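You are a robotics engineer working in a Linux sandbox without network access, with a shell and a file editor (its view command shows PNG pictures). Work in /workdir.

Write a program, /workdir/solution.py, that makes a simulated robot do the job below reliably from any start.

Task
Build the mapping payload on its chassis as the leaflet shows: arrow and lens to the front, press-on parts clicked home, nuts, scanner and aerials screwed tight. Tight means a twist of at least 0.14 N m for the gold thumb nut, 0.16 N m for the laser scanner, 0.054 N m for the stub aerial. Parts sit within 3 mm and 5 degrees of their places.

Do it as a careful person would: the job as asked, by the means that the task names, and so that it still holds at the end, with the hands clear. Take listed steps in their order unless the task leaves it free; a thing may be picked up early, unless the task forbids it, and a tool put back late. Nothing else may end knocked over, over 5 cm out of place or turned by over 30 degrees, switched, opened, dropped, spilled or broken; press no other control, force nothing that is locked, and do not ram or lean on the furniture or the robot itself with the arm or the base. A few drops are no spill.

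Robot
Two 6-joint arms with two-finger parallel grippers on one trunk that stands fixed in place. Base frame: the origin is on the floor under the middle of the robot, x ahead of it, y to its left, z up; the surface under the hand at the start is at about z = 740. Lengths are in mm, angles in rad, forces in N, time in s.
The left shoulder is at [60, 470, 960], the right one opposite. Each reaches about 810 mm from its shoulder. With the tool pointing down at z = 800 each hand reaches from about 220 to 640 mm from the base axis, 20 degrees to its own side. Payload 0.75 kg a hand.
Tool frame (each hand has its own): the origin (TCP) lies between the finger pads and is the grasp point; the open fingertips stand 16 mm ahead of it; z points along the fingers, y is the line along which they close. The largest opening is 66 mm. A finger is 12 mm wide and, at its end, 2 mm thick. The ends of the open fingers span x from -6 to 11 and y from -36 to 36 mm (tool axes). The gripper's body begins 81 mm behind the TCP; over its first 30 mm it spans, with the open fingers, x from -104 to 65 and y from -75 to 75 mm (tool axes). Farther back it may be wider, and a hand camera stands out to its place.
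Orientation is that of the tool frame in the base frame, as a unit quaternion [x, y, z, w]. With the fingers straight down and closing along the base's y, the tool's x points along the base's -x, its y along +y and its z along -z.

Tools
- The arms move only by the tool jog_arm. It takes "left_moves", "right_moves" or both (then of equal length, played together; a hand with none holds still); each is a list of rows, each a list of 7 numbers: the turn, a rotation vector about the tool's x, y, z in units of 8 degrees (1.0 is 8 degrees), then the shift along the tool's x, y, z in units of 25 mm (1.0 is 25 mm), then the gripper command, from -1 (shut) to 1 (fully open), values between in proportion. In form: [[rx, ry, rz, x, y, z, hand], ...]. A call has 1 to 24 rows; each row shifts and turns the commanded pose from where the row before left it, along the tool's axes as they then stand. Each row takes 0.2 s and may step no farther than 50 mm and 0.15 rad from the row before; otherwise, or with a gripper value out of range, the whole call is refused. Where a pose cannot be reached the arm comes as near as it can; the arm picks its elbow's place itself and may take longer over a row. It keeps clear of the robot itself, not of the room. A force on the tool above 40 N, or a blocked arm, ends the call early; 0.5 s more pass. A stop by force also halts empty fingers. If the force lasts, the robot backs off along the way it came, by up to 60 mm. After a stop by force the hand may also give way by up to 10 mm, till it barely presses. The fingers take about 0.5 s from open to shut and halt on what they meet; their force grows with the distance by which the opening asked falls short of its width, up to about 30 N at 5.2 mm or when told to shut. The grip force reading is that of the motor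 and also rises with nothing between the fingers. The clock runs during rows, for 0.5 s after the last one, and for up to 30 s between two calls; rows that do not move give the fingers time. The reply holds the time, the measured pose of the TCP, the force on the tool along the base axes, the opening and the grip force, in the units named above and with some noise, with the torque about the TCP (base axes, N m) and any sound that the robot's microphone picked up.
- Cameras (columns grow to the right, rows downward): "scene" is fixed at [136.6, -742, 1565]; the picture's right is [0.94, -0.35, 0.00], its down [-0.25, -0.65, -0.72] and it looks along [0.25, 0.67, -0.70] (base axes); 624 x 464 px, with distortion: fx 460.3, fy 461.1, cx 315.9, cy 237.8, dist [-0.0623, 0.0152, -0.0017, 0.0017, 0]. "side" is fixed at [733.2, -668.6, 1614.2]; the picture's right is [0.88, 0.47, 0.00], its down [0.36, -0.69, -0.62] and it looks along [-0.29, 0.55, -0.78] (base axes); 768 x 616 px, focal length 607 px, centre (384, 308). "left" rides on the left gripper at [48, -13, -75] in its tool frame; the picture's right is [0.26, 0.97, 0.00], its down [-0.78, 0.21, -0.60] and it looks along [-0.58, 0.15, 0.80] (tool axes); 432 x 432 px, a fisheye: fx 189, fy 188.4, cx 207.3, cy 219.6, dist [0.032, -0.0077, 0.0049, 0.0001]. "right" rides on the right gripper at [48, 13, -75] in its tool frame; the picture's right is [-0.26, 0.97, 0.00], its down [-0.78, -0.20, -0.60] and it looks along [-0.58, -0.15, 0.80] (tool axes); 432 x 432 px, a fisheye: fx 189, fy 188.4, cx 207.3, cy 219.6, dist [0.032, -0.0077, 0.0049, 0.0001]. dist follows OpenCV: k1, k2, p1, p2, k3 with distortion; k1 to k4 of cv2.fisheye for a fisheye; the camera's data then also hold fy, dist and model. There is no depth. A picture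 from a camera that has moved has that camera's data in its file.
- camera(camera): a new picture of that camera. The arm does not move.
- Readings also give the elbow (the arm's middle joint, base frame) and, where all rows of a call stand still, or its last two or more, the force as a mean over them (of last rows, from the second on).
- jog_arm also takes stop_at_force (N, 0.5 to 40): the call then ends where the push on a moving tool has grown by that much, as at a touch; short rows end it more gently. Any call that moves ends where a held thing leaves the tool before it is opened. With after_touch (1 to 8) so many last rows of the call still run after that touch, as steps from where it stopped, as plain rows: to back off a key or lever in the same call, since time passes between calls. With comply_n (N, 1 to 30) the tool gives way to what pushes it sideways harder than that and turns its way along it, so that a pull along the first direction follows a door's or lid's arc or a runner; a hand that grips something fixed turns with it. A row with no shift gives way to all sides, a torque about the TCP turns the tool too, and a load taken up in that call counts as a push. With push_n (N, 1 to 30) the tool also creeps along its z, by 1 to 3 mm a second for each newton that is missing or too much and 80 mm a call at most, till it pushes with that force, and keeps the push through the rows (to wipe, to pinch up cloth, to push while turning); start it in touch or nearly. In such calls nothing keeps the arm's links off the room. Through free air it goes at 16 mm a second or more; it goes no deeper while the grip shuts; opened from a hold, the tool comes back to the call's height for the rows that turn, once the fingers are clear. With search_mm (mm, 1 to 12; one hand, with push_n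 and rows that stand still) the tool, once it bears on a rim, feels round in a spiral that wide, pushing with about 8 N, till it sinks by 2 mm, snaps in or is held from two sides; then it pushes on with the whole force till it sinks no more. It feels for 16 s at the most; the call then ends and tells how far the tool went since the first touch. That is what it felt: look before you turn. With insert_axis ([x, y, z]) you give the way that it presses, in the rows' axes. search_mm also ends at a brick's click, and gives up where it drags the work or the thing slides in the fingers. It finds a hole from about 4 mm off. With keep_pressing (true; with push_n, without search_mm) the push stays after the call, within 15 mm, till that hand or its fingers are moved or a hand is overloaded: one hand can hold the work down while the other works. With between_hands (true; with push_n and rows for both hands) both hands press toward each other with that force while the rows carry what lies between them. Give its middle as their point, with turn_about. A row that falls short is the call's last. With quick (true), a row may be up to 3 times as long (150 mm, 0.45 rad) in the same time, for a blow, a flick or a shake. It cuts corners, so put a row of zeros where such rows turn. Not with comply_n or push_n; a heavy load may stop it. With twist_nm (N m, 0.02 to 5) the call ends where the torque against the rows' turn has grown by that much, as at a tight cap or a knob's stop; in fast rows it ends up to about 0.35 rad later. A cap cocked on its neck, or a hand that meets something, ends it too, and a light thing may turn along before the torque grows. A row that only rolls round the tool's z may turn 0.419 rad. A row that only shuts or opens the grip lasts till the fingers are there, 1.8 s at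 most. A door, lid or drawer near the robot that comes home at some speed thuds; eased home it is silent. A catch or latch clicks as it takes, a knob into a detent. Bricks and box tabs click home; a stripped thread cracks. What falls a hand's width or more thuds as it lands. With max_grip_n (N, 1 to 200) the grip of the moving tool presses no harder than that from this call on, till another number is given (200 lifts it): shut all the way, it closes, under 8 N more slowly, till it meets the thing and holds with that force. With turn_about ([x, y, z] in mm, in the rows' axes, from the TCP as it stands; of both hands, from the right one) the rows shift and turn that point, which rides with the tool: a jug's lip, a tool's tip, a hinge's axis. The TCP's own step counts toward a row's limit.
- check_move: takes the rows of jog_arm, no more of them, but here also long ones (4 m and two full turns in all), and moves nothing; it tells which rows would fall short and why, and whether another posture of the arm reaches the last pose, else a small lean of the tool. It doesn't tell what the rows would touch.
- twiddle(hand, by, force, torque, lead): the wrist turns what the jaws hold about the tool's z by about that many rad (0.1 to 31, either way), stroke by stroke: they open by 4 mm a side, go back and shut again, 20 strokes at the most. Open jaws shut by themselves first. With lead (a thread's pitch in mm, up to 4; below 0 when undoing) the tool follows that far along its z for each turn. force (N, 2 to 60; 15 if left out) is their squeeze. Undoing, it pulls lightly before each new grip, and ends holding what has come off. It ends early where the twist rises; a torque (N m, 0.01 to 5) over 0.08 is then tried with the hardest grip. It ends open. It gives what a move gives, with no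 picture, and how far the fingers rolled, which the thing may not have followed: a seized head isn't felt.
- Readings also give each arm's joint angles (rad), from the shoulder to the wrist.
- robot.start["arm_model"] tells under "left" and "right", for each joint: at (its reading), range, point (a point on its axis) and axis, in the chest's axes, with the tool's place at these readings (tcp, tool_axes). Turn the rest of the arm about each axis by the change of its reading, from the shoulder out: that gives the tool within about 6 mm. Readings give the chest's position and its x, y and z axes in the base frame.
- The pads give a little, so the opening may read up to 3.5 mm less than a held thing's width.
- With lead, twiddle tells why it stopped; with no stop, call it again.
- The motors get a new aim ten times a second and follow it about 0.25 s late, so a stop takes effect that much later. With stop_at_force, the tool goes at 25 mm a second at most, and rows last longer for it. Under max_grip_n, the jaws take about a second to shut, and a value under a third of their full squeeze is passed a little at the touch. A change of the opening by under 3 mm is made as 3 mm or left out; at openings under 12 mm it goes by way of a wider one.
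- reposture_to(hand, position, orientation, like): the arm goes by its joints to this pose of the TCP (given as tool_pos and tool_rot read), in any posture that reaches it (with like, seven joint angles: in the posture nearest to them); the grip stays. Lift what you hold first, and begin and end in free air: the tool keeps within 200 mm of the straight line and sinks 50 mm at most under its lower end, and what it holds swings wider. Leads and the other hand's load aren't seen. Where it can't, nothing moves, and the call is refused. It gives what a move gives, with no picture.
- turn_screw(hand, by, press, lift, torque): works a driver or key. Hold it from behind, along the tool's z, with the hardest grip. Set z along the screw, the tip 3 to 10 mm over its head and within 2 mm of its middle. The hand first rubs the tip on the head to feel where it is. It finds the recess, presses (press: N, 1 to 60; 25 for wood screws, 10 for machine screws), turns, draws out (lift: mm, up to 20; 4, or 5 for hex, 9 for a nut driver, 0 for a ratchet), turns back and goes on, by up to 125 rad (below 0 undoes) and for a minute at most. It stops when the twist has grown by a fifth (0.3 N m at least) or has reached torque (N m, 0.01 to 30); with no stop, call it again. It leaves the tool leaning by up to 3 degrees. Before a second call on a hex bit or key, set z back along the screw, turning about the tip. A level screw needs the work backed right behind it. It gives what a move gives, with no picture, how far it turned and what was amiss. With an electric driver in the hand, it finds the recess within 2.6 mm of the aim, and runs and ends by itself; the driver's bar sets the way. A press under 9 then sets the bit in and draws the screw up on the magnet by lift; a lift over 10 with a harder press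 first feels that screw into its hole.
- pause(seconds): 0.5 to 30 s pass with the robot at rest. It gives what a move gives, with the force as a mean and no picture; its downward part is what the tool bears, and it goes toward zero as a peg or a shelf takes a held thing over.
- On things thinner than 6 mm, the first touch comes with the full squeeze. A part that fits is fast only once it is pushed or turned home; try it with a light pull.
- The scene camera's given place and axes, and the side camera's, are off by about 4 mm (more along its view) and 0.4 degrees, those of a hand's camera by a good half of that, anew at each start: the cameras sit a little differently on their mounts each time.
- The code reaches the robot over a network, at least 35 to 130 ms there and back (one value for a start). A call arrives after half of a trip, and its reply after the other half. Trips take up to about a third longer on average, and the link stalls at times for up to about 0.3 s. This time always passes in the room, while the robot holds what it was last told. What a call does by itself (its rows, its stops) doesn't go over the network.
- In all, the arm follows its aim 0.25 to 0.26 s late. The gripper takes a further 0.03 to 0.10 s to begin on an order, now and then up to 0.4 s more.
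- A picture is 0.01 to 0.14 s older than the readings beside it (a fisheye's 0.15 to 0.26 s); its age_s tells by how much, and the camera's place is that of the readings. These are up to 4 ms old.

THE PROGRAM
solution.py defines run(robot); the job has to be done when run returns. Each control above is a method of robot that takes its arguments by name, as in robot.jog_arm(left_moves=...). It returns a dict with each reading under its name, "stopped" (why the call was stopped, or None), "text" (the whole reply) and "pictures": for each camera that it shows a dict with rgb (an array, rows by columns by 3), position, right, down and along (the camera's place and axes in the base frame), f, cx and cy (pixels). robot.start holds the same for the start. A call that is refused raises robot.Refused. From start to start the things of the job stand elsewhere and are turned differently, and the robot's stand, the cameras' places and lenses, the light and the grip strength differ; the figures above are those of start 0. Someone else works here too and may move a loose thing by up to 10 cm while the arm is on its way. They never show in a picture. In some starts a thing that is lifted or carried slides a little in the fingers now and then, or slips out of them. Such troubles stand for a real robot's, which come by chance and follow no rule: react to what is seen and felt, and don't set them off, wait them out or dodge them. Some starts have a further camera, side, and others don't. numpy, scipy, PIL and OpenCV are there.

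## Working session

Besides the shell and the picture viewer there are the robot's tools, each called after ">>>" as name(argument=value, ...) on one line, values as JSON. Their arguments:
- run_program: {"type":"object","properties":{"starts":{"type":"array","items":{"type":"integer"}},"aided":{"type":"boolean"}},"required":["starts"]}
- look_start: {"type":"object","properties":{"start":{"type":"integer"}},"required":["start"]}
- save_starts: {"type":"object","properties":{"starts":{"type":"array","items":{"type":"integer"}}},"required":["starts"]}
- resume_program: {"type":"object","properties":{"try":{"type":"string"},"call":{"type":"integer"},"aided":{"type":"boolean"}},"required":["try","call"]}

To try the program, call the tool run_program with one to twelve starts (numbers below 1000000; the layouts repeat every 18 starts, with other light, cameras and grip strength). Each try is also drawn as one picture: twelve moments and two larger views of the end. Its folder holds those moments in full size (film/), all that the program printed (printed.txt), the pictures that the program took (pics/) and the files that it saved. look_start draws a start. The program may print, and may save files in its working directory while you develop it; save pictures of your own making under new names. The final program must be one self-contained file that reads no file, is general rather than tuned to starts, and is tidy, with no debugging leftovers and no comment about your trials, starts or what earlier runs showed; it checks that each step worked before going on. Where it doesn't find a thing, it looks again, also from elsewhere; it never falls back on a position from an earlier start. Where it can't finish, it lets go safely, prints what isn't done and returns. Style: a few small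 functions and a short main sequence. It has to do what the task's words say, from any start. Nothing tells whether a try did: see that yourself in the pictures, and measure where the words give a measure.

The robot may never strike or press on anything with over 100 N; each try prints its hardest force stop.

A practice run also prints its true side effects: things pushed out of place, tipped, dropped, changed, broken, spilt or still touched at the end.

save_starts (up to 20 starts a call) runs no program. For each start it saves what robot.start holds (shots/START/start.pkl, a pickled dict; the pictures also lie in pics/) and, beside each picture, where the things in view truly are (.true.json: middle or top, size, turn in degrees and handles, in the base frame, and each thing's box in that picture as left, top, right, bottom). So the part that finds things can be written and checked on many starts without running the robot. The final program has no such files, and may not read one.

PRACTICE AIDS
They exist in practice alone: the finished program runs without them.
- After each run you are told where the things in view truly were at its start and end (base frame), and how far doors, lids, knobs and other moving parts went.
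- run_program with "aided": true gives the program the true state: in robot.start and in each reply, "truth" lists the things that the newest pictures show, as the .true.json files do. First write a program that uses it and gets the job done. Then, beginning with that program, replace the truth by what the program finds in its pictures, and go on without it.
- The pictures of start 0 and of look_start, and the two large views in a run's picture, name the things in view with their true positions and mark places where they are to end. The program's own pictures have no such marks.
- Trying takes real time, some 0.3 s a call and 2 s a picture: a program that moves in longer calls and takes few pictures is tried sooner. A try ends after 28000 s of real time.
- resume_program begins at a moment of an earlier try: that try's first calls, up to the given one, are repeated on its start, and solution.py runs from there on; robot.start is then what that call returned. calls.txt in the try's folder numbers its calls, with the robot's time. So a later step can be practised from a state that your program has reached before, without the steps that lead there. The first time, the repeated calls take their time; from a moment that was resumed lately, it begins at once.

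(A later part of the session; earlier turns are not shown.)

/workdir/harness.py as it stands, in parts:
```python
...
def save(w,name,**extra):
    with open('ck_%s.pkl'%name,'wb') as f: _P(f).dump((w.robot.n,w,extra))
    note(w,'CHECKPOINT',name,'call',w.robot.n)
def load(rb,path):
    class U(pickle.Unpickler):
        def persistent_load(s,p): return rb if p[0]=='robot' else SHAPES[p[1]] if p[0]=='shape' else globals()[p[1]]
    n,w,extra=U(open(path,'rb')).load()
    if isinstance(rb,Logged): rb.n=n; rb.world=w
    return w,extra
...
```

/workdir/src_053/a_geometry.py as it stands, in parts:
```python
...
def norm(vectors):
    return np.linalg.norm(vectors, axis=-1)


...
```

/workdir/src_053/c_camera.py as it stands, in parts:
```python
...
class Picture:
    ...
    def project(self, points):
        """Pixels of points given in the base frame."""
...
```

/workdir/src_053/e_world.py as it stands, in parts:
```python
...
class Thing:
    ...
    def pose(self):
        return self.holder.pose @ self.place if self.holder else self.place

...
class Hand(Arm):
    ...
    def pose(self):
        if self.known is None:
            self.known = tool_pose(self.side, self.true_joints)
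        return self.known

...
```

>>> run_program(starts=[424,425,426,427,428,429,430,431,432,433,434,435])

```text
start 424: the program ran to its end; ended at 3290 s after 2212 calls; force stops 1, the hardest at 40 N; side effects: none; picture: runs/053_start424/film.png
truly, at the start (base frame, mm): sensor deck middle [645.0, 381.0, 782.0], turned 93.0 degrees; red heat sink middle [344.0, 228.0, 749.0], turned 108.0 degrees; orange motion sensor middle [491.0, 402.0, 750.0], turned -146.0 degrees; blue bridge middle [683.0, -156.0, 767.0], turned -59.0 degrees; blue damper middle [551.0, 333.0, 748.0], turned 153.0 degrees; blue damper middle [551.0, 471.0, 748.0], turned 80.0 degrees; blue damper middle [333.0, 453.0, 748.0], turned 86.0 degrees; blue damper middle [470.0, 172.0, 748.0], turned 168.0 degrees; computer board middle [407.0, -51.0, 748.0], turned 79.0 degrees; small fan middle [666.0, 98.0, 746.0], turned 88.0 degrees; white camera middle [431.0, -265.0, 751.0], turned -32.0 degrees; gold thumb nut middle [507.0, -311.0, 746.0], turned -62.0 degrees; gold thumb nut middle [399.0, -316.0, 746.0], turned -65.0 degrees; laser scanner middle [387.0, -442.0, 766.0], turned -121.0 degrees; red data drive middle [456.0, -197.0, 746.0], turned 62.0 degrees; stub aerial middle [572.0, -301.0, 787.0], turned -90.0 degrees
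truly, at the end (base frame, mm): sensor deck middle [555.0, 0.0, 814.0], turned -90.0 degrees; red heat sink middle [555.0, 0.0, 805.0], turned -90.0 degrees; orange motion sensor middle [555.0, 78.0, 796.0], turned -90.0 degrees; blue bridge middle [555.0, 0.0, 813.0], turned -90.0 degrees; blue damper middle [536.0, 96.0, 777.0], turned -176.0 degrees; blue damper middle [574.0, -96.0, 777.0], turned -109.0 degrees; blue damper middle [536.0, -96.0, 777.0], turned -40.0 degrees; blue damper middle [574.0, 96.0, 777.0], turned 137.0 degrees; computer board middle [555.0, 0.0, 795.0], turned 90.0 degrees; small fan middle [555.0, 0.0, 816.0], turned 90.0 degrees; white camera middle [547.0, -78.0, 801.0], turned -89.0 degrees; gold thumb nut middle [555.0, -56.0, 839.0], turned 7.0 degrees; gold thumb nut middle [555.0, 56.0, 839.0], turned 171.0 degrees; laser scanner middle [555.0, 0.0, 858.0], turned -123.0 degrees; red data drive middle [501.0, 0.0, 788.0], turned 90.0 degrees; stub aerial middle [613.0, 62.0, 810.0], turned 33.0 degrees
Setback: the heat sink does not go in.
The payload is built.

start 425: the program ran to its end; ended at 2411 s after 1536 calls; force stops 0; side effects: none; picture: runs/053_start425/film.png
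truly, at the start (base frame, mm): sensor deck middle [619.0, 170.0, 780.0], turned -42.0 degrees; red heat sink middle [431.0, 30.0, 749.0], turned 9.0 degrees; orange motion sensor middle [290.0, 63.0, 750.0], turned -26.0 degrees; blue bridge middle [604.0, -391.0, 767.0], turned -54.0 degrees; blue damper middle [293.0, 105.0, 748.0], turned 20.0 degrees; blue damper middle [523.0, -2.0, 748.0], turned -64.0 degrees; blue damper middle [410.0, 141.0, 748.0], turned 70.0 degrees; blue damper middle [288.0, -199.0, 748.0], turned 160.0 degrees; computer board middle [357.0, 254.0, 748.0], turned 120.0 degrees; small fan middle [580.0, -31.0, 746.0], turned -50.0 degrees; white camera middle [510.0, -599.0, 751.0], turned 90.0 degrees; gold thumb nut middle [302.0, -407.0, 746.0], turned -58.0 degrees; gold thumb nut middle [438.0, -390.0, 746.0], turned -84.0 degrees; laser scanner middle [333.0, -478.0, 766.0], turned -96.0 degrees; red data drive middle [389.0, -356.0, 746.0], turned 6.0 degrees; stub aerial middle [472.0, -451.0, 787.0], turned -90.0 degrees
truly, at the end (base frame, mm): sensor deck middle [455.0, -150.0, 814.0], turned -90.0 degrees; red heat sink middle [455.0, -150.0, 805.0], turned 90.0 degrees; orange motion sensor middle [455.0, -72.0, 796.0], turned -90.0 degrees; blue bridge middle [455.0, -150.0, 813.0], turned 90.0 degrees; blue damper middle [436.0, -246.0, 777.0], turned -90.0 degrees; blue damper middle [474.0, -54.0, 777.0], turned 127.0 degrees; blue damper middle [436.0, -54.0, 777.0], turned 165.0 degrees; blue damper middle [474.0, -246.0, 777.0], turned -106.0 degrees; computer board middle [455.0, -150.0, 795.0], turned -91.0 degrees; small fan middle [455.0, -150.0, 816.0], turned -1.0 degrees; white camera middle [447.0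, -228.0, 801.0], turned -90.0 degrees; gold thumb nut middle [455.0, -206.0, 839.0], turned 18.0 degrees; gold thumb nut middle [455.0, -94.0, 839.0], turned 59.0 degrees; laser scanner middle [455.0, -150.0, 858.0], turned 84.0 degrees; red data drive middle [401.0, -150.0, 788.0], turned 90.0 degrees; stub aerial middle [513.0, -88.0, 810.0], turned -27.0 degrees
The payload is built.

start 426: the program ran to its end; ended at 2754 s after 1737 calls; force stops 0; side effects: none; picture: runs/053_start426/film.png
truly, at the start (base frame, mm): sensor deck middle [626.0, 202.0, 783.0], turned 64.0 degrees; red heat sink middle [279.0, 225.0, 749.0], turned 36.0 degrees; orange motion sensor middle [485.0, 280.0, 750.0], turned 94.0 degrees; blue bridge middle [624.0, -293.0, 767.0], turned 17.0 degrees; blue damper middle [377.0, 120.0, 748.0], turned 7.0 degrees; blue damper middle [396.0, 29.0, 748.0], turned 29.0 degrees; blue damper middle [445.0, 424.0, 748.0], turned -117.0 degrees; blue damper middle [422.0, 207.0, 748.0], turned -93.0 degrees; computer board middle [385.0, -100.0, 748.0], turned 3.0 degrees; small fan middle [318.0, 452.0, 746.0], turned -38.0 degrees; white camera middle [620.0, -20.0, 751.0], turned -116.0 degrees; gold thumb nut middle [429.0, -223.0, 746.0], turned -94.0 degrees; gold thumb nut middle [398.0, -362.0, 746.0], turned -122.0 degrees; laser scanner middle [502.0, -434.0, 766.0], turned -72.0 degrees; red data drive middle [293.0, -157.0, 746.0], turned -11.0 degrees; stub aerial middle [522.0, -301.0, 787.0], turned -90.0 degrees
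truly, at the end (base frame, mm): sensor deck middle [505.0, 0.0, 814.0], turned -90.0 degrees; red heat sink middle [505.0, 0.0, 805.0], turned 89.0 degrees; orange motion sensor middle [505.0, 78.0, 796.0], turned -90.0 degrees; blue bridge middle [505.0, -1.0, 813.0], turned 90.0 degrees; blue damper middle [486.0, 96.0, 777.0], turned 96.0 degrees; blue damper middle [524.0, 96.0, 777.0], turned 110.0 degrees; blue damper middle [486.0, -96.0, 777.0], turned -4.0 degrees; blue damper middle [524.0, -96.0, 777.0], turned 18.0 degrees; computer board middle [505.0, 0.0, 795.0], turned 89.0 degrees; small fan middle [505.0, 0.0, 816.0], turned -1.0 degrees; white camera middle [497.0, -78.0, 801.0], turned -90.0 degrees; gold thumb nut middle [505.0, 56.0, 839.0], turned -26.0 degrees; gold thumb nut middle [505.0, -56.0, 839.0], turned -22.0 degrees; laser scanner middle [505.0, -1.0, 858.0], turned -56.0 degrees; red data drive middle [451.0, 0.0, 788.0], turned 91.0 degrees; stub aerial middle [563.0, 62.0, 810.0], turned 91.0 degrees
The payload is built.

start 427: the program ran to its end; ended at 2371 s after 1588 calls; force stops 0; side effects: none; picture: runs/053_start427/film.png
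truly, at the start (base frame, mm): sensor deck middle [550.0, 235.0, 783.0], turned -90.0 degrees; red heat sink middle [338.0, -56.0, 749.0], turned 63.0 degrees; orange motion sensor middle [445.0, 420.0, 750.0], turned -5.0 degrees; blue bridge middle [567.0, -165.0, 767.0], turned -82.0 degrees; blue damper middle [324.0, 86.0, 748.0], turned -132.0 degrees; blue damper middle [366.0, 208.0, 748.0], turned 82.0 degrees; blue damper middle [399.0, 131.0, 748.0], turned -154.0 degrees; blue damper middle [405.0, 242.0, 748.0], turned 54.0 degrees; computer board middle [375.0, 358.0, 748.0], turned 178.0 degrees; small fan middle [268.0, 323.0, 746.0], turned -15.0 degrees; white camera middle [354.0, -249.0, 751.0], turned -6.0 degrees; gold thumb nut middle [445.0, -278.0, 746.0], turned -61.0 degrees; gold thumb nut middle [318.0, -296.0, 746.0], turned -119.0 degrees; laser scanner middle [283.0, -470.0, 766.0], turned 91.0 degrees; red data drive middle [469.0, -587.0, 746.0], turned -63.0 degrees; stub aerial middle [472.0, -351.0, 787.0], turned -90.0 degrees
truly, at the end (base frame, mm): sensor deck middle [455.0, -50.0, 814.0], turned -90.0 degrees; red heat sink middle [455.0, -50.0, 805.0], turned 90.0 degrees; orange motion sensor middle [455.0, 29.0, 796.0], turned -90.0 degrees; blue bridge middle [455.0, -50.0, 813.0], turned -90.0 degrees; blue damper middle [436.0, 46.0, 777.0], turned 174.0 degrees; blue damper middle [474.0, -146.0, 777.0], turned -151.0 degrees; blue damper middle [474.0, 46.0, 777.0], turned 92.0 degrees; blue damper middle [436.0, -146.0, 777.0], turned 134.0 degrees; computer board middle [455.0, -50.0, 795.0], turned -90.0 degrees; small fan middle [455.0, -50.0, 816.0], turned 90.0 degrees; white camera middle [447.0,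 -128.0, 801.0], turned -91.0 degrees; gold thumb nut middle [455.0, 6.0, 839.0], turned -18.0 degrees; gold thumb nut middle [455.0, -106.0, 839.0], turned -45.0 degrees; laser scanner middle [455.0, -50.0, 858.0], turned -106.0 degrees; red data drive middle [401.0, -50.0, 788.0], turned 91.0 degrees; stub aerial middle [513.0, 12.0, 810.0], turned -104.0 degrees
Setback: the marker does not click.
The payload is built.

start 428: the program ran to its end; ended at 2771 s after 1869 calls; force stops 0; side effects: none; picture: runs/053_start428/film.png
truly, at the start (base frame, mm): sensor deck middle [673.0, 316.0, 780.0], turned -32.0 degrees; red heat sink middle [316.0, 362.0, 749.0], turned -98.0 degrees; orange motion sensor middle [526.0, 203.0, 750.0], turned 75.0 degrees; blue bridge middle [623.0, -327.0, 767.0], turned 66.0 degrees; blue damper middle [561.0, 162.0, 748.0], turned -164.0 degrees; blue damper middle [655.0, 94.0, 748.0], turned 123.0 degrees; blue damper middle [509.0, 277.0, 748.0], turned -53.0 degrees; blue damper middle [389.0, 51.0, 748.0], turned 58.0 degrees; computer board middle [312.0, 239.0, 748.0], turned -165.0 degrees; small fan middle [324.0, 54.0, 746.0], turned -18.0 degrees; white camera middle [349.0, -14.0, 751.0], turned -127.0 degrees; gold thumb nut middle [369.0, -181.0, 746.0], turned -78.0 degrees; gold thumb nut middle [464.0, -406.0, 746.0], turned -92.0 degrees; laser scanner middle [396.0, -419.0, 766.0], turned -101.0 degrees; red data drive middle [395.0, -288.0, 746.0], turned 102.0 degrees; stub aerial middle [522.0, -301.0, 787.0], turned -90.0 degrees
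truly, at the end (base frame, mm): sensor deck middle [505.0, 0.0, 814.0], turned -90.0 degrees; red heat sink middle [505.0, -1.0, 805.0], turned 90.0 degrees; orange motion sensor middle [505.0, 78.0, 796.0], turned -90.0 degrees; blue bridge middle [505.0, 0.0, 813.0], turned 90.0 degrees; blue damper middle [524.0, 96.0, 777.0], turned 65.0 degrees; blue damper middle [524.0, -96.0, 777.0], turned -124.0 degrees; blue damper middle [486.0, -96.0, 777.0], turned 137.0 degrees; blue damper middle [486.0, 96.0, 777.0], turned 108.0 degrees; computer board middle [505.0, 0.0, 795.0], turned -90.0 degrees; small fan middle [505.0, -1.0, 816.0], turned 0.0 degrees; white camera middle [497.0, -78.0, 801.0], turned -90.0 degrees; gold thumb nut middle [505.0, -56.0, 839.0], turned 153.0 degrees; gold thumb nut middle [505.0, 56.0, 839.0], turned 98.0 degrees; laser scanner middle [505.0, 0.0, 858.0], turned -98.0 degrees; red data drive middle [451.0, 0.0, 788.0], turned 90.0 degrees; stub aerial middle [563.0, 62.0, 810.0], turned 166.0 degrees
Setback: the heat sink is not where it was.
Setback: the nut slipped out of the fingers.
Setback: the marker does not click.
The payload is built.

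start 429: the program ran to its end; ended at 2468 s after 1580 calls; force stops 0; side effects: none; picture: runs/053_start429/film.png
truly, at the start (base frame, mm): sensor deck middle [602.0, 95.0, 771.0], turned 80.0 degrees; red heat sink middle [570.0, 364.0, 749.0], turned -95.0 degrees; orange motion sensor middle [388.0, 282.0, 750.0], turned 8.0 degrees; blue bridge middle [457.0, -257.0, 767.0], turned -116.0 degrees; blue damper middle [397.0, 199.0, 748.0], turned 132.0 degrees; blue damper middle [327.0, 19.0, 748.0], turned 173.0 degrees; blue damper middle [608.0, 255.0, 748.0], turned 147.0 degrees; blue damper middle [471.0, 404.0, 748.0], turned 108.0 degrees; computer board middle [272.0, 420.0, 748.0], turned 168.0 degrees; small fan middle [216.0, 297.0, 746.0], turned -149.0 degrees; white camera middle [495.0, -467.0, 751.0], turned -89.0 degrees; gold thumb nut middle [273.0, -314.0, 746.0], turned -18.0 degrees; gold thumb nut middle [399.0, -364.0, 746.0], turned -92.0 degrees; laser scanner middle [298.0, -415.0, 766.0], turned -124.0 degrees; red data drive middle [355.0, -246.0, 746.0], turned 56.0 degrees; stub aerial middle [472.0, -351.0, 787.0], turned -90.0 degrees
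truly, at the end (base frame, mm): sensor deck middle [455.0, -50.0, 814.0], turned -90.0 degrees; red heat sink middle [455.0, -51.0, 805.0], turned -90.0 degrees; orange motion sensor middle [455.0, 28.0, 796.0], turned -90.0 degrees; blue bridge middle [455.0, -51.0, 813.0], turned -90.0 degrees; blue damper middle [436.0, 46.0, 777.0], turned 146.0 degrees; blue damper middle [474.0, 46.0, 777.0], turned 91.0 degrees; blue damper middle [474.0, -146.0, 777.0], turned 82.0 degrees; blue damper middle [436.0, -146.0, 777.0], turned 154.0 degrees; computer board middle [455.0, -50.0, 795.0], turned -90.0 degrees; small fan middle [455.0, -51.0, 816.0], turned -90.0 degrees; white camera middle [447.0, -128.0, 801.0], turned -90.0 degrees; gold thumb nut middle [455.0, 6.0, 839.0], turned -119.0 degrees; gold thumb nut middle [455.0, -106.0, 839.0], turned 76.0 degrees; laser scanner middle [455.0, -51.0, 858.0], turned 41.0 degrees; red data drive middle [401.0, -50.0, 788.0], turned 91.0 degrees; stub aerial middle [513.0, 12.0, 810.0], turned -108.0 degrees
The payload is built.

start 430: the program ran to its end; ended at 3314 s after 2128 calls; force stops 0; side effects: none; picture: runs/053_start430/film.png
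truly, at the start (base frame, mm): sensor deck middle [731.0, 248.0, 777.0], turned -10.0 degrees; red heat sink middle [412.0, 366.0, 749.0], turned 50.0 degrees; orange motion sensor middle [522.0, 331.0, 750.0], turned 124.0 degrees; blue bridge middle [683.0, -146.0, 767.0], turned -48.0 degrees; blue damper middle [439.0, 225.0, 748.0], turned 5.0 degrees; blue damper middle [463.0, 71.0, 748.0], turned -76.0 degrees; blue damper middle [588.0, 131.0, 748.0], turned -137.0 degrees; blue damper middle [615.0, 410.0, 748.0], turned 115.0 degrees; computer board middle [383.0, 80.0, 748.0], turned 167.0 degrees; small fan middle [522.0, 421.0, 746.0], turned -117.0 degrees; white camera middle [725.0, -330.0, 751.0], turned -89.0 degrees; gold thumb nut middle [533.0, -318.0, 746.0], turned -80.0 degrees; gold thumb nut middle [534.0, -395.0, 746.0], turned -112.0 degrees; laser scanner middle [402.0, -397.0, 766.0], turned 28.0 degrees; red data drive middle [642.0, -264.0, 746.0], turned -130.0 degrees; stub aerial middle [572.0, -351.0, 787.0], turned -90.0 degrees
truly, at the end (base frame, mm): sensor deck middle [555.0, -50.0, 814.0], turned -90.0 degrees; red heat sink middle [555.0, -50.0, 805.0], turned 91.0 degrees; orange motion sensor middle [555.0, 28.0, 796.0], turned -90.0 degrees; blue bridge middle [555.0, -50.0, 813.0], turned 90.0 degrees; blue damper middle [574.0, -146.0, 777.0], turned -68.0 degrees; blue damper middle [536.0, 46.0, 777.0], turned -177.0 degrees; blue damper middle [574.0, 46.0, 777.0], turned 106.0 degrees; blue damper middle [536.0, -146.0, 777.0], turned -74.0 degrees; computer board middle [555.0, -50.0, 795.0], turned 91.0 degrees; small fan middle [555.0, -50.0, 816.0], turned -90.0 degrees; white camera middle [547.0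, -128.0, 801.0], turned -89.0 degrees; gold thumb nut middle [555.0, -106.0, 839.0], turned -31.0 degrees; gold thumb nut middle [555.0, 6.0, 839.0], turned -31.0 degrees; laser scanner middle [555.0, -50.0, 858.0], turned 13.0 degrees; red data drive middle [501.0, -50.0, 788.0], turned 90.0 degrees; stub aerial middle [613.0, 12.0, 810.0], turned 55.0 degrees
Setback: the bridge slipped out of the fingers.
The payload is built.

start 431: the program ran to its end; ended at 3053 s after 2028 calls; force stops 0; side effects: none; picture: runs/053_start431/film.png
truly, at the start (base frame, mm): sensor deck middle [659.0, 197.0, 783.0], turned 93.0 degrees; red heat sink middle [455.0, 186.0, 749.0], turned 11.0 degrees; orange motion sensor middle [552.0, 118.0, 750.0], turned 12.0 degrees; blue bridge middle [632.0, -198.0, 767.0], turned -175.0 degrees; blue damper middle [550.0, 316.0, 748.0], turned -168.0 degrees; blue damper middle [349.0, 130.0, 748.0], turned -61.0 degrees; blue damper middle [387.0, 256.0, 748.0], turned 95.0 degrees; blue damper middle [424.0, 47.0, 748.0], turned 16.0 degrees; computer board middle [550.0, 189.0, 748.0], turned -61.0 degrees; small fan middle [519.0, 368.0, 746.0], turned 110.0 degrees; white camera middle [432.0, -508.0, 751.0], turned -140.0 degrees; gold thumb nut middle [395.0, -285.0, 746.0], turned -109.0 degrees; gold thumb nut middle [503.0, -292.0, 746.0], turned 99.0 degrees; laser scanner middle [413.0, -378.0, 766.0], turned -93.0 degrees; red data drive middle [669.0, -417.0, 746.0], turned -164.0 degrees; stub aerial middle [572.0, -351.0, 787.0], turned -90.0 degrees
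truly, at the end (base frame, mm): sensor deck middle [555.0, -50.0, 814.0], turned -90.0 degrees; red heat sink middle [555.0, -51.0, 805.0], turned 90.0 degrees; orange motion sensor middle [555.0, 28.0, 796.0], turned -90.0 degrees; blue bridge middle [555.0, -50.0, 813.0], turned -90.0 degrees; blue damper middle [536.0, -146.0, 777.0], turned -115.0 degrees; blue damper middle [536.0, 46.0, 777.0], turned -177.0 degrees; blue damper middle [574.0, -146.0, 777.0], turned 25.0 degrees; blue damper middle [574.0, 46.0, 777.0], turned 115.0 degrees; computer board middle [555.0, -50.0, 795.0], turned -90.0 degrees; small fan middle [555.0, -51.0, 816.0], turned -90.0 degrees; white camera middle [547.0, -129.0, 801.0], turned -89.0 degrees; gold thumb nut middle [555.0, 6.0, 839.0], turned -28.0 degrees; gold thumb nut middle [555.0, -106.0, 839.0], turned -158.0 degrees; laser scanner middle [555.0, -50.0, 858.0], turned -109.0 degrees; red data drive middle [501.0, -50.0, 788.0], turned 90.0 degrees; stub aerial middle [613.0, 12.0, 810.0], turned 26.0 degrees
Setback: the deck did not stay as it was put.
The payload is built.

start 432: the program ran to its end; ended at 2625 s after 1657 calls; force stops 0; side effects: none; picture: runs/053_start432/film.png
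truly, at the start (base frame, mm): sensor deck middle [596.0, 382.0, 779.0], turned 176.0 degrees; red heat sink middle [701.0, 282.0, 749.0], turned 84.0 degrees; orange motion sensor middle [409.0, 74.0, 750.0], turned 35.0 degrees; blue bridge middle [611.0, -342.0, 767.0], turned 112.0 degrees; blue damper middle [461.0, 256.0, 748.0], turned 61.0 degrees; blue damper middle [345.0, 76.0, 748.0], turned -128.0 degrees; blue damper middle [366.0, -8.0, 748.0], turned 154.0 degrees; blue damper middle [425.0, -153.0, 748.0], turned 68.0 degrees; computer board middle [295.0, 274.0, 748.0], turned -167.0 degrees; small fan middle [565.0, 511.0, 746.0], turned 76.0 degrees; white camera middle [646.0, -216.0, 751.0], turned -41.0 degrees; gold thumb nut middle [474.0, -240.0, 746.0], turned -82.0 degrees; gold thumb nut middle [393.0, -316.0, 746.0], turned -82.0 degrees; laser scanner middle [492.0, -461.0, 766.0], turned -62.0 degrees; red data drive middle [265.0, -179.0, 746.0], turned 53.0 degrees; stub aerial middle [522.0, -301.0, 787.0], turned -90.0 degrees
truly, at the end (base frame, mm): sensor deck middle [505.0, 0.0, 814.0], turned -90.0 degrees; red heat sink middle [506.0, 0.0, 805.0], turned 90.0 degrees; orange motion sensor middle [506.0, 78.0, 796.0], turned -90.0 degrees; blue bridge middle [505.0, 0.0, 813.0], turned -90.0 degrees; blue damper middle [524.0, 96.0, 777.0], turned 97.0 degrees; blue damper middle [486.0, 96.0, 777.0], turned 81.0 degrees; blue damper middle [486.0, -96.0, 777.0], turned -70.0 degrees; blue damper middle [524.0, -96.0, 777.0], turned -97.0 degrees; computer board middle [505.0, 0.0, 795.0], turned -90.0 degrees; small fan middle [506.0, 0.0, 816.0], turned -90.0 degrees; white camera middle [497.0, -79.0, 801.0],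 turned -89.0 degrees; gold thumb nut middle [505.0, -56.0, 839.0], turned 15.0 degrees; gold thumb nut middle [505.0, 56.0, 839.0], turned 148.0 degrees; laser scanner middle [505.0, 0.0, 858.0], turned -48.0 degrees; red data drive middle [451.0, 0.0, 788.0], turned 91.0 degrees; stub aerial middle [563.0, 62.0, 810.0], turned 147.0 degrees
The payload is built.

start 433: the program ran to its end; ended at 2721 s after 1801 calls; force stops 1, the hardest at 40 N; side effects: none; picture: runs/053_start433/film.png
truly, at the start (base frame, mm): sensor deck middle [564.0, 70.0, 779.0], turned -6.0 degrees; red heat sink middle [469.0, 446.0, 749.0], turned 113.0 degrees; orange motion sensor middle [430.0, 233.0, 750.0], turned 6.0 degrees; blue bridge middle [377.0, -148.0, 767.0], turned 67.0 degrees; blue damper middle [384.0, -50.0, 748.0], turned -142.0 degrees; blue damper middle [436.0, 357.0, 748.0], turned -174.0 degrees; blue damper middle [349.0, 279.0, 748.0], turned -82.0 degrees; blue damper middle [364.0, 103.0, 748.0], turned 94.0 degrees; computer board middle [685.0, 318.0, 748.0], turned 123.0 degrees; small fan middle [524.0, 155.0, 746.0], turned -169.0 degrees; white camera middle [673.0, -276.0, 751.0], turned 106.0 degrees; gold thumb nut middle [557.0, -257.0, 746.0], turned -92.0 degrees; gold thumb nut middle [338.0, -292.0, 746.0], turned -78.0 degrees; laser scanner middle [489.0, -527.0, 766.0], turned -106.0 degrees; red data drive middle [350.0, -382.0, 746.0], turned 132.0 degrees; stub aerial middle [522.0, -351.0, 787.0], turned -90.0 degrees
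truly, at the end (base frame, mm): sensor deck middle [505.0, -50.0, 814.0], turned -90.0 degrees; red heat sink middle [505.0, -50.0, 805.0], turned 90.0 degrees; orange motion sensor middle [505.0, 30.0, 796.0], turned -90.0 degrees; blue bridge middle [505.0, -49.0, 813.0], turned -90.0 degrees; blue damper middle [524.0, 46.0, 777.0], turned 49.0 degrees; blue damper middle [486.0, -146.0, 777.0], turned 2.0 degrees; blue damper middle [524.0, -146.0, 777.0], turned 92.0 degrees; blue damper middle [486.0, 46.0, 777.0], turned 150.0 degrees; computer board middle [505.0, -50.0, 795.0], turned 90.0 degrees; small fan middle [505.0, -50.0, 816.0], turned 180.0 degrees; white camera middle [497.0, -128.0, 801.0], turned -90.0 degrees; gold thumb nut middle [505.0, -106.0, 839.0], turned 46.0 degrees; gold thumb nut middle [505.0, 6.0, 839.0], turned -5.0 degrees; laser scanner middle [505.0, -49.0, 858.0], turned -95.0 degrees; red data drive middle [451.0, -50.0, 788.0], turned 90.0 degrees; stub aerial middle [563.0, 12.0, 810.0], turned 30.0 degrees
Setback: the damper is not where it was.
Setback: the camera is not yet home.
The payload is built.

start 434: the program ran to its end; ended at 2548 s after 1600 calls; force stops 0; side effects: none; picture: runs/053_start434/film.png
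truly, at the start (base frame, mm): sensor deck middle [559.0, 369.0, 779.0], turned 92.0 degrees; red heat sink middle [270.0, 201.0, 749.0], turned -88.0 degrees; orange motion sensor middle [477.0, 432.0, 750.0], turned 46.0 degrees; blue bridge middle [515.0, -225.0, 767.0], turned -17.0 degrees; blue damper middle [604.0, 188.0, 748.0], turned -56.0 degrees; blue damper middle [316.0, 40.0, 748.0], turned -49.0 degrees; blue damper middle [226.0, 288.0, 748.0], turned -71.0 degrees; blue damper middle [575.0, -96.0, 748.0], turned 69.0 degrees; computer board middle [448.0, 141.0, 748.0], turned -138.0 degrees; small fan middle [473.0, 236.0, 746.0], turned -163.0 degrees; white camera middle [384.0, -285.0, 751.0], turned -112.0 degrees; gold thumb nut middle [317.0, -286.0, 746.0], turned -103.0 degrees; gold thumb nut middle [331.0, -359.0, 746.0], turned 157.0 degrees; laser scanner middle [529.0, -458.0, 766.0], turned -96.0 degrees; red data drive middle [240.0, -28.0, 746.0], turned 117.0 degrees; stub aerial middle [472.0, -351.0, 787.0], turned -90.0 degrees
truly, at the end (base frame, mm): sensor deck middle [455.0, -50.0, 814.0], turned -90.0 degrees; red heat sink middle [455.0, -50.0, 805.0], turned 90.0 degrees; orange motion sensor middle [455.0, 28.0, 796.0], turned -90.0 degrees; blue bridge middle [455.0, -50.0, 813.0], turned 90.0 degrees; blue damper middle [474.0, -146.0, 777.0], turned 35.0 degrees; blue damper middle [474.0, 46.0, 777.0], turned 85.0 degrees; blue damper middle [436.0, -146.0, 777.0], turned 150.0 degrees; blue damper middle [436.0, 46.0, 777.0], turned 148.0 degrees; computer board middle [455.0, -50.0, 795.0], turned -90.0 degrees; small fan middle [455.0, -50.0, 816.0], turned -180.0 degrees; white camera middle [447.0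, -128.0, 801.0], turned -89.0 degrees; gold thumb nut middle [455.0, -106.0, 839.0], turned 11.0 degrees; gold thumb nut middle [455.0, 6.0, 839.0], turned -85.0 degrees; laser scanner middle [455.0, -50.0, 858.0], turned 7.0 degrees; red data drive middle [401.0, -50.0, 788.0], turned 90.0 degrees; stub aerial middle [513.0, 12.0, 810.0], turned 63.0 degrees
The payload is built.

start 435: the program ran to its end; ended at 3192 s after 2072 calls; force stops 0; side effects: none; picture: runs/053_start435/film.png
truly, at the start (base frame, mm): sensor deck middle [699.0, 217.0, 780.0], turned -103.0 degrees; red heat sink middle [425.0, 144.0, 749.0], turned 92.0 degrees; orange motion sensor middle [593.0, 242.0, 750.0], turned -127.0 degrees; blue bridge middle [639.0, -205.0, 767.0], turned 111.0 degrees; blue damper middle [387.0, 248.0, 748.0], turned 62.0 degrees; blue damper middle [373.0, 75.0, 748.0], turned -79.0 degrees; blue damper middle [349.0, 8.0, 748.0], turned 141.0 degrees; blue damper middle [449.0, -39.0, 748.0], turned 56.0 degrees; computer board middle [493.0, 253.0, 748.0], turned -99.0 degrees; small fan middle [440.0, 472.0, 746.0], turned 31.0 degrees; white camera middle [412.0, -290.0, 751.0], turned 78.0 degrees; gold thumb nut middle [483.0, -237.0, 746.0], turned -118.0 degrees; gold thumb nut middle [462.0, -388.0, 746.0], turned -91.0 degrees; laser scanner middle [558.0, -437.0, 766.0], turned -92.0 degrees; red data drive middle [394.0, -181.0, 746.0], turned 173.0 degrees; stub aerial middle [572.0, -301.0, 787.0], turned -90.0 degrees
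truly, at the end (base frame, mm): sensor deck middle [555.0, 0.0, 814.0], turned -90.0 degrees; red heat sink middle [555.0, 0.0, 805.0], turned 90.0 degrees; orange motion sensor middle [555.0, 79.0, 796.0], turned -90.0 degrees; blue bridge middle [555.0, 0.0, 813.0], turned 90.0 degrees; blue damper middle [536.0, -96.0, 777.0], turned -172.0 degrees; blue damper middle [536.0, 96.0, 777.0], turned 172.0 degrees; blue damper middle [574.0, -96.0, 777.0], turned -103.0 degrees; blue damper middle [574.0, 96.0, 777.0], turned 107.0 degrees; computer board middle [555.0, 0.0, 795.0], turned -90.0 degrees; small fan middle [555.0, 0.0, 816.0], turned 89.0 degrees; white camera middle [547.0, -78.0, 801.0], turned -89.0 degrees; gold thumb nut middle [555.0, -56.0, 839.0], turned -161.0 degrees; gold thumb nut middle [555.0, 56.0, 839.0], turned 33.0 degrees; laser scanner middle [555.0, 0.0, 858.0], turned -78.0 degrees; red data drive middle [501.0, 0.0, 788.0], turned 90.0 degrees; stub aerial middle [613.0, 62.0, 810.0], turned -12.0 degrees
Setback: the marker does not click.
Setback: the marker did not stay as it was put.
The payload is built.
```

```bash
cd /workdir && python3 ends.py 053 && cat ends.py && cmp solution.py sol_053.py && echo same; ls runs/053_start424 runs/053_start424/film
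```

```text
"""python3 ends.py 044 [a b]: tiles the end view (film) and the program's last hand pictures of each try"""
import glob,sys,os,numpy as np
from PIL import Image,ImageDraw
runs=sorted(glob.glob('/workdir/runs/%s_*'%sys.argv[1]),key=lambda s:int(s.split('start')[-1].split('_')[0]))
if len(sys.argv)>2: runs=runs[int(sys.argv[2]):int(sys.argv[3])]
W=330; out=Image.new('RGB',(W*6,W*((len(runs)+2)//3)))
for i,r in enumerate(runs):
    f=np.array(Image.open(r+'/film.png').convert('RGB')).astype(int)[600:,:640]
    ys,xs=np.nonzero((f[...,0]>220)&(f[...,1]<60)&(f[...,2]>220))
    if not len(xs): xs,ys=np.array([370]),np.array([190]); print('no marks',r)
    cx,cy=(np.percentile(xs,2)+np.percentile(xs,98))/2,(np.percentile(ys,2)+np.percentile(ys,98))/2
    last=Image.open(sorted(glob.glob(r+'/film/*'))[-1]).convert('RGB'); h=66
    a=last.crop((int(cx-h),int(cy-h),int(cx+h),int(cy+h))).resize((W,W),Image.LANCZOS)
    ps=sorted([p for p in glob.glob(r+'/pics/*.png') if 'left' in p or 'right' in p],key=lambda s:int(os.path.basename(s).split('_')[0]))
    b=Image.open(ps[-1]).convert('RGB').resize((W,W),Image.LANCZOS)
    ImageDraw.Draw(a).text((4,4),os.path.basename(r),fill='yellow')
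    out.paste(a,(i%3*2*W,i//3*W)); out.paste(b,((i%3*2+1)*W,i//3*W))
out.save('/workdir/v/ends.png')
same
runs/053_start424:
calls.txt
film
film.png
pics
printed.txt
solution.py

runs/053_start424/film:
00_0s.png
01_79s.png
02_135s.png
03_318s.png
04_607s.png
05_833s.png
06_1143s.png
07_1408s.png
08_1925s.png
09_2627s.png
10_2914s.png
11_3290s.png
```

View /workdir/v/ends.png

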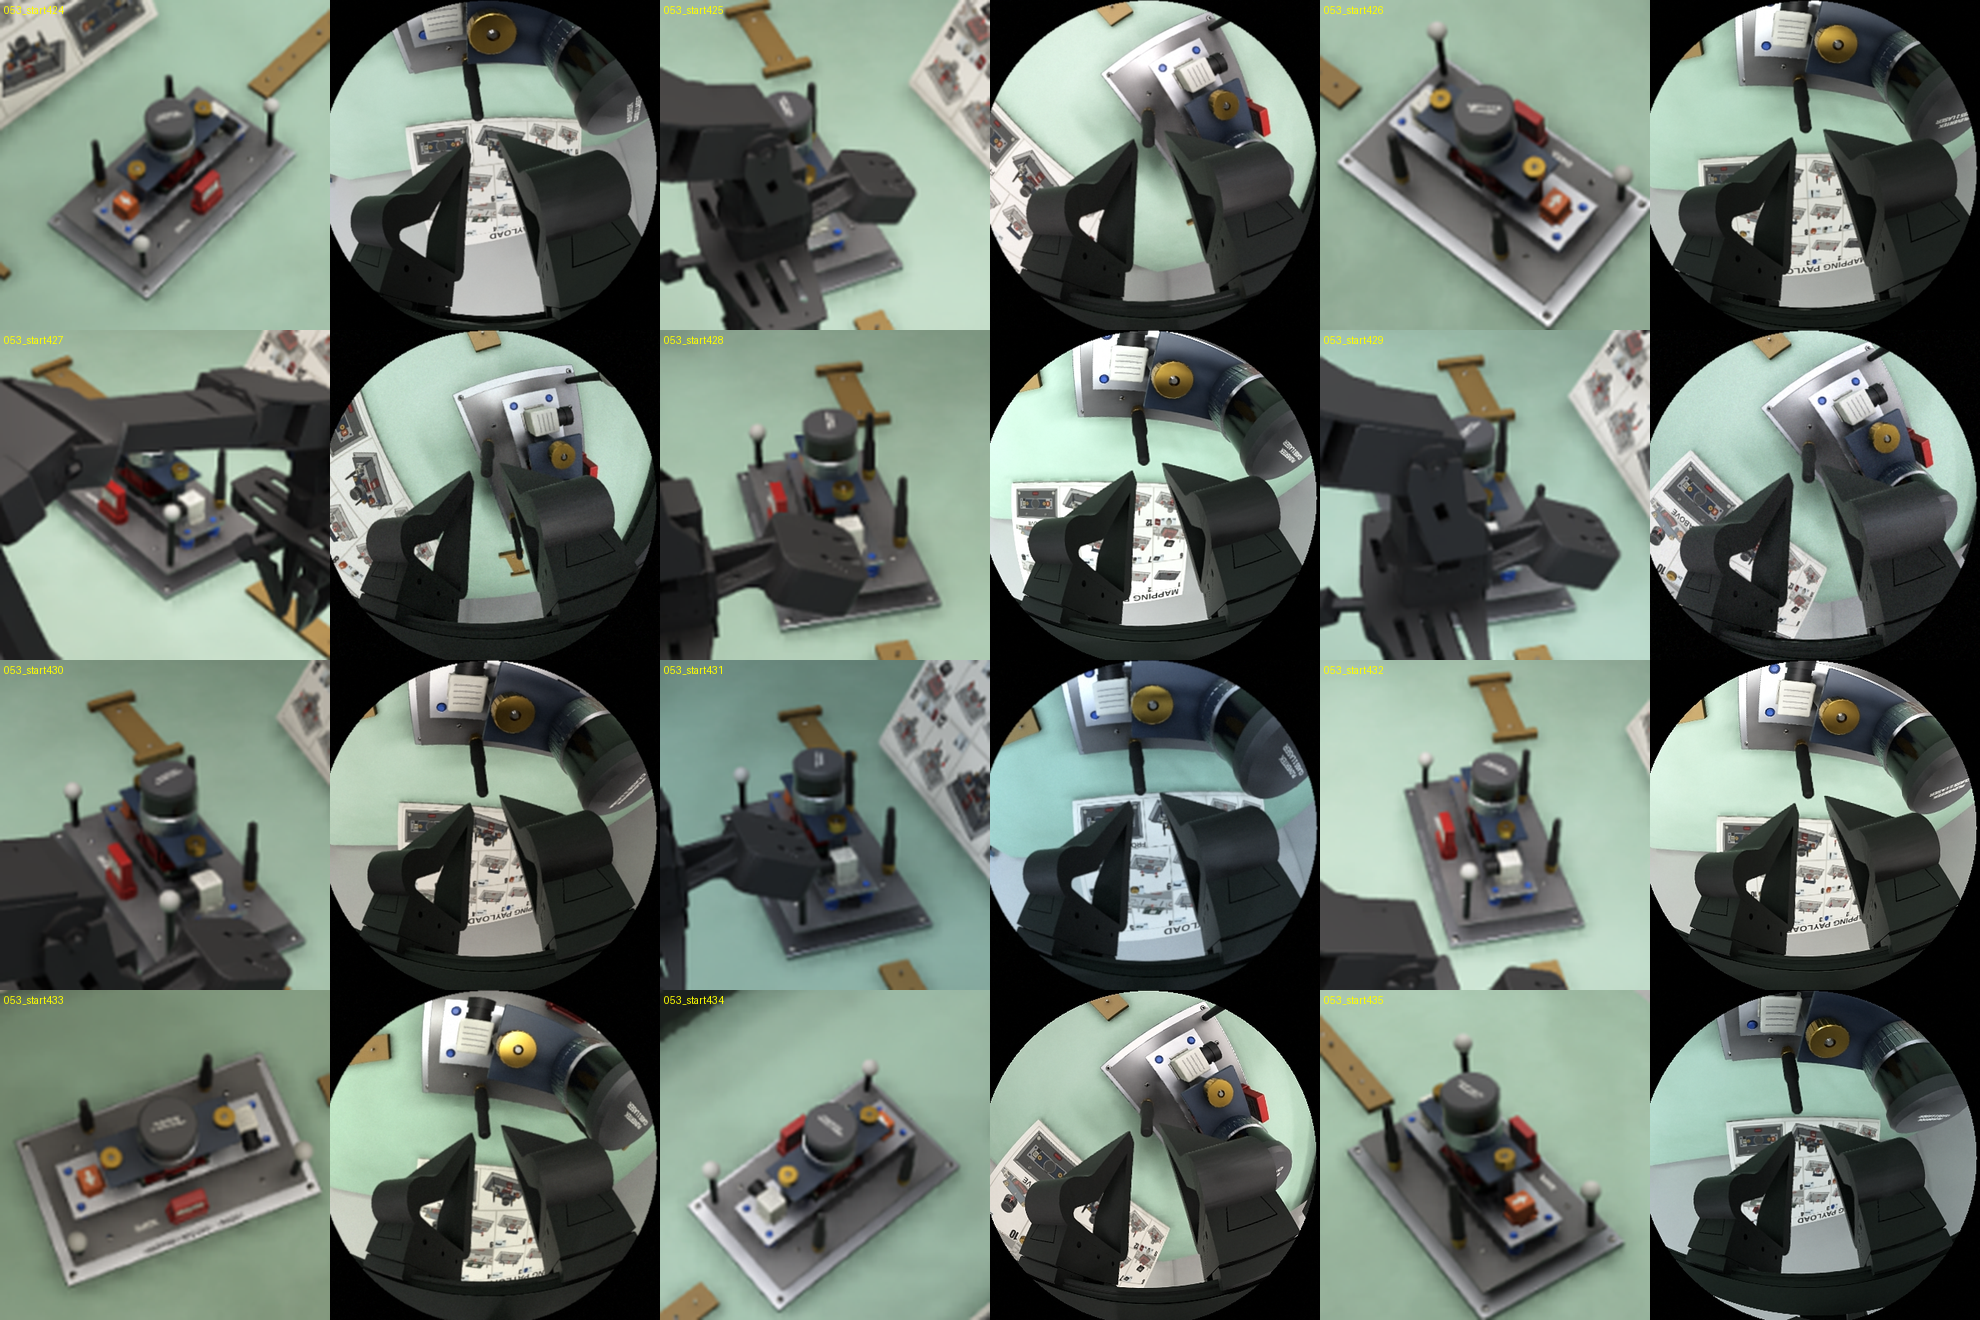

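```bash
cd /workdir && cat > e2.py <<'EOF'
import glob,os,json,numpy as np
from PIL import Image,ImageDraw
from dev import Picture
C={425:(455,-150),427:(455,-50),428:(505,0),429:(455,-50),431:(555,-50)}
W=380; out=Image.new('RGB',(W*5,W*3))
for i,(s,c) in enumerate(C.items()):
    r=f'runs/053_start{s}'; f=Image.open(r+'/film.png').convert('RGB'); w,h=f.size
    out.paste(f.crop((w//2,600,w,h)).resize((W,W),Image.LANCZOS),(i*W,0))
    ps=sorted([p for p in glob.glob(r+'/pics/*.png') if 'left' in p or 'right' in p],key=lambda s:-int(os.path.basename(s).split('_')[0]))
    for k,(y,z) in enumerate(((112,814),(-112,842))):
        P=np.array([[c[0]-56,c[1]+y,z]],float)
        for p in ps:
            j=json.load(open(p[:-3]+'json')); j['rgb']=np.array(Image.open(p).convert('RGB')); pic=Picture(j); u,v=pic.project(P)[0]
            if np.hypot(u-210,v-218)<185 and v<190 and np.linalg.norm(pic.pose[:3,3]-P[0])<330 and (P[0]-pic.pose[:3,3])@pic.pose[:3,2]>0:
                im=Image.fromarray(j['rgb']).crop((int(u-70),int(v-70),int(u+70),int(v+70))).resize((W,W),Image.LANCZOS)
                ImageDraw.Draw(im).text((4,4),f'{s} post {y} {os.path.basename(p)} of {os.path.basename(ps[0])}',fill='red'); out.paste(im,(i*W,(k+1)*W)); break
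out.save('v/e2.png')
EOF
python3 e2.py
```

```text
(no output)
```

View /workdir/v/e2.png

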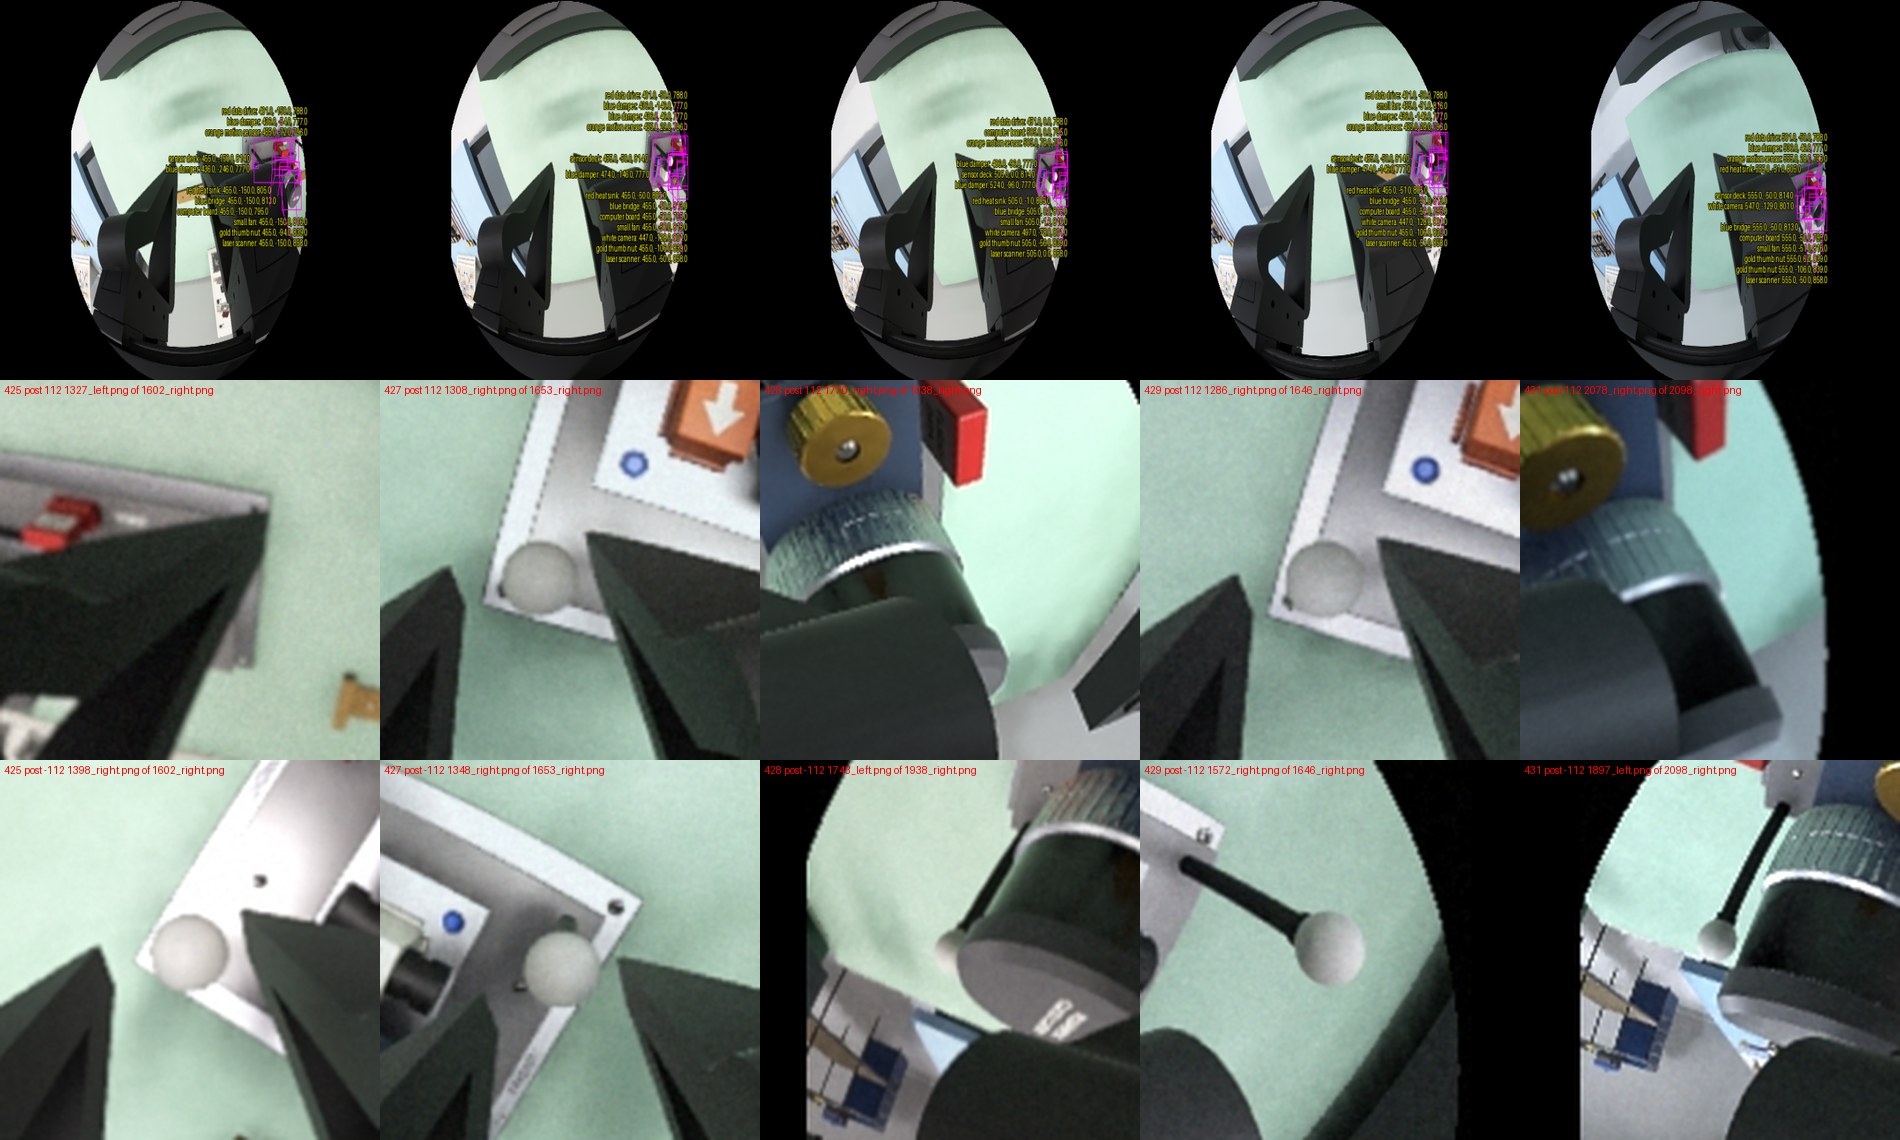

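```bash
cd /workdir && head -3 runs/053_start428/calls.txt | cut -c1-250; for r in runs/053_*; do echo "== $r"; grep -n -i "thud\|crack\|slipped\|left the\|stopped\|force" $r/calls.txt | cut -c1-200 | head -6; done; ls runs/053_start425/film; python3 - <<'EOF'
import glob,os,json,numpy as np
from PIL import Image,ImageDraw
from dev import Picture
r='runs/053_start425'; W=380; out=Image.new('RGB',(W*5,W*2)); P=np.array([[399,-38,814]],float); k=0
for p in sorted(glob.glob(r+'/pics/*.png'),key=lambda s:-int(os.path.basename(s).split('_')[0])):
    if 'left' not in p and 'right' not in p: continue
    j=json.load(open(p[:-3]+'json')); j['rgb']=np.array(Image.open(p).convert('RGB')); pic=Picture(j); u,v=pic.project(P)[0]
    if np.hypot(u-210,v-218)<205 and v<230 and np.linalg.norm(pic.pose[:3,3]-P[0])<450 and (P[0]-pic.pose[:3,3])@pic.pose[:3,2]>0:
        im=Image.fromarray(j['rgb']).crop((int(u-70),int(v-70),int(u+70),int(v+70))).resize((W,W),Image.LANCZOS)
        ImageDraw.Draw(im).text((4,4),os.path.basename(p),fill='red'); out.paste(im,(k%5*W,k//5*W)); k+=1
        if k==8: break
for n,p in enumerate(sorted(glob.glob(r+'/film/*'))[-3:-1]): out.paste(Image.open(p).convert('RGB').crop((200,80,480,360)).resize((W,W),Image.LANCZOS),((3+n)*W,W))
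out.save('v/e2.png')
EOF
```

```text
1 0.8 s reposture_to
2 1.6 s reposture_to
3 2.4 s reposture_to
== runs/053_start424
== runs/053_start425
== runs/053_start426
== runs/053_start427
== runs/053_start428
== runs/053_start429
== runs/053_start430
== runs/053_start431
== runs/053_start432
== runs/053_start433
== runs/053_start434
== runs/053_start435
00_0s.png
01_57s.png
02_114s.png
03_239s.png
04_372s.png
05_568s.png
06_821s.png
07_1012s.png
08_1250s.png
09_1622s.png
10_1999s.png
11_2411s.png
```

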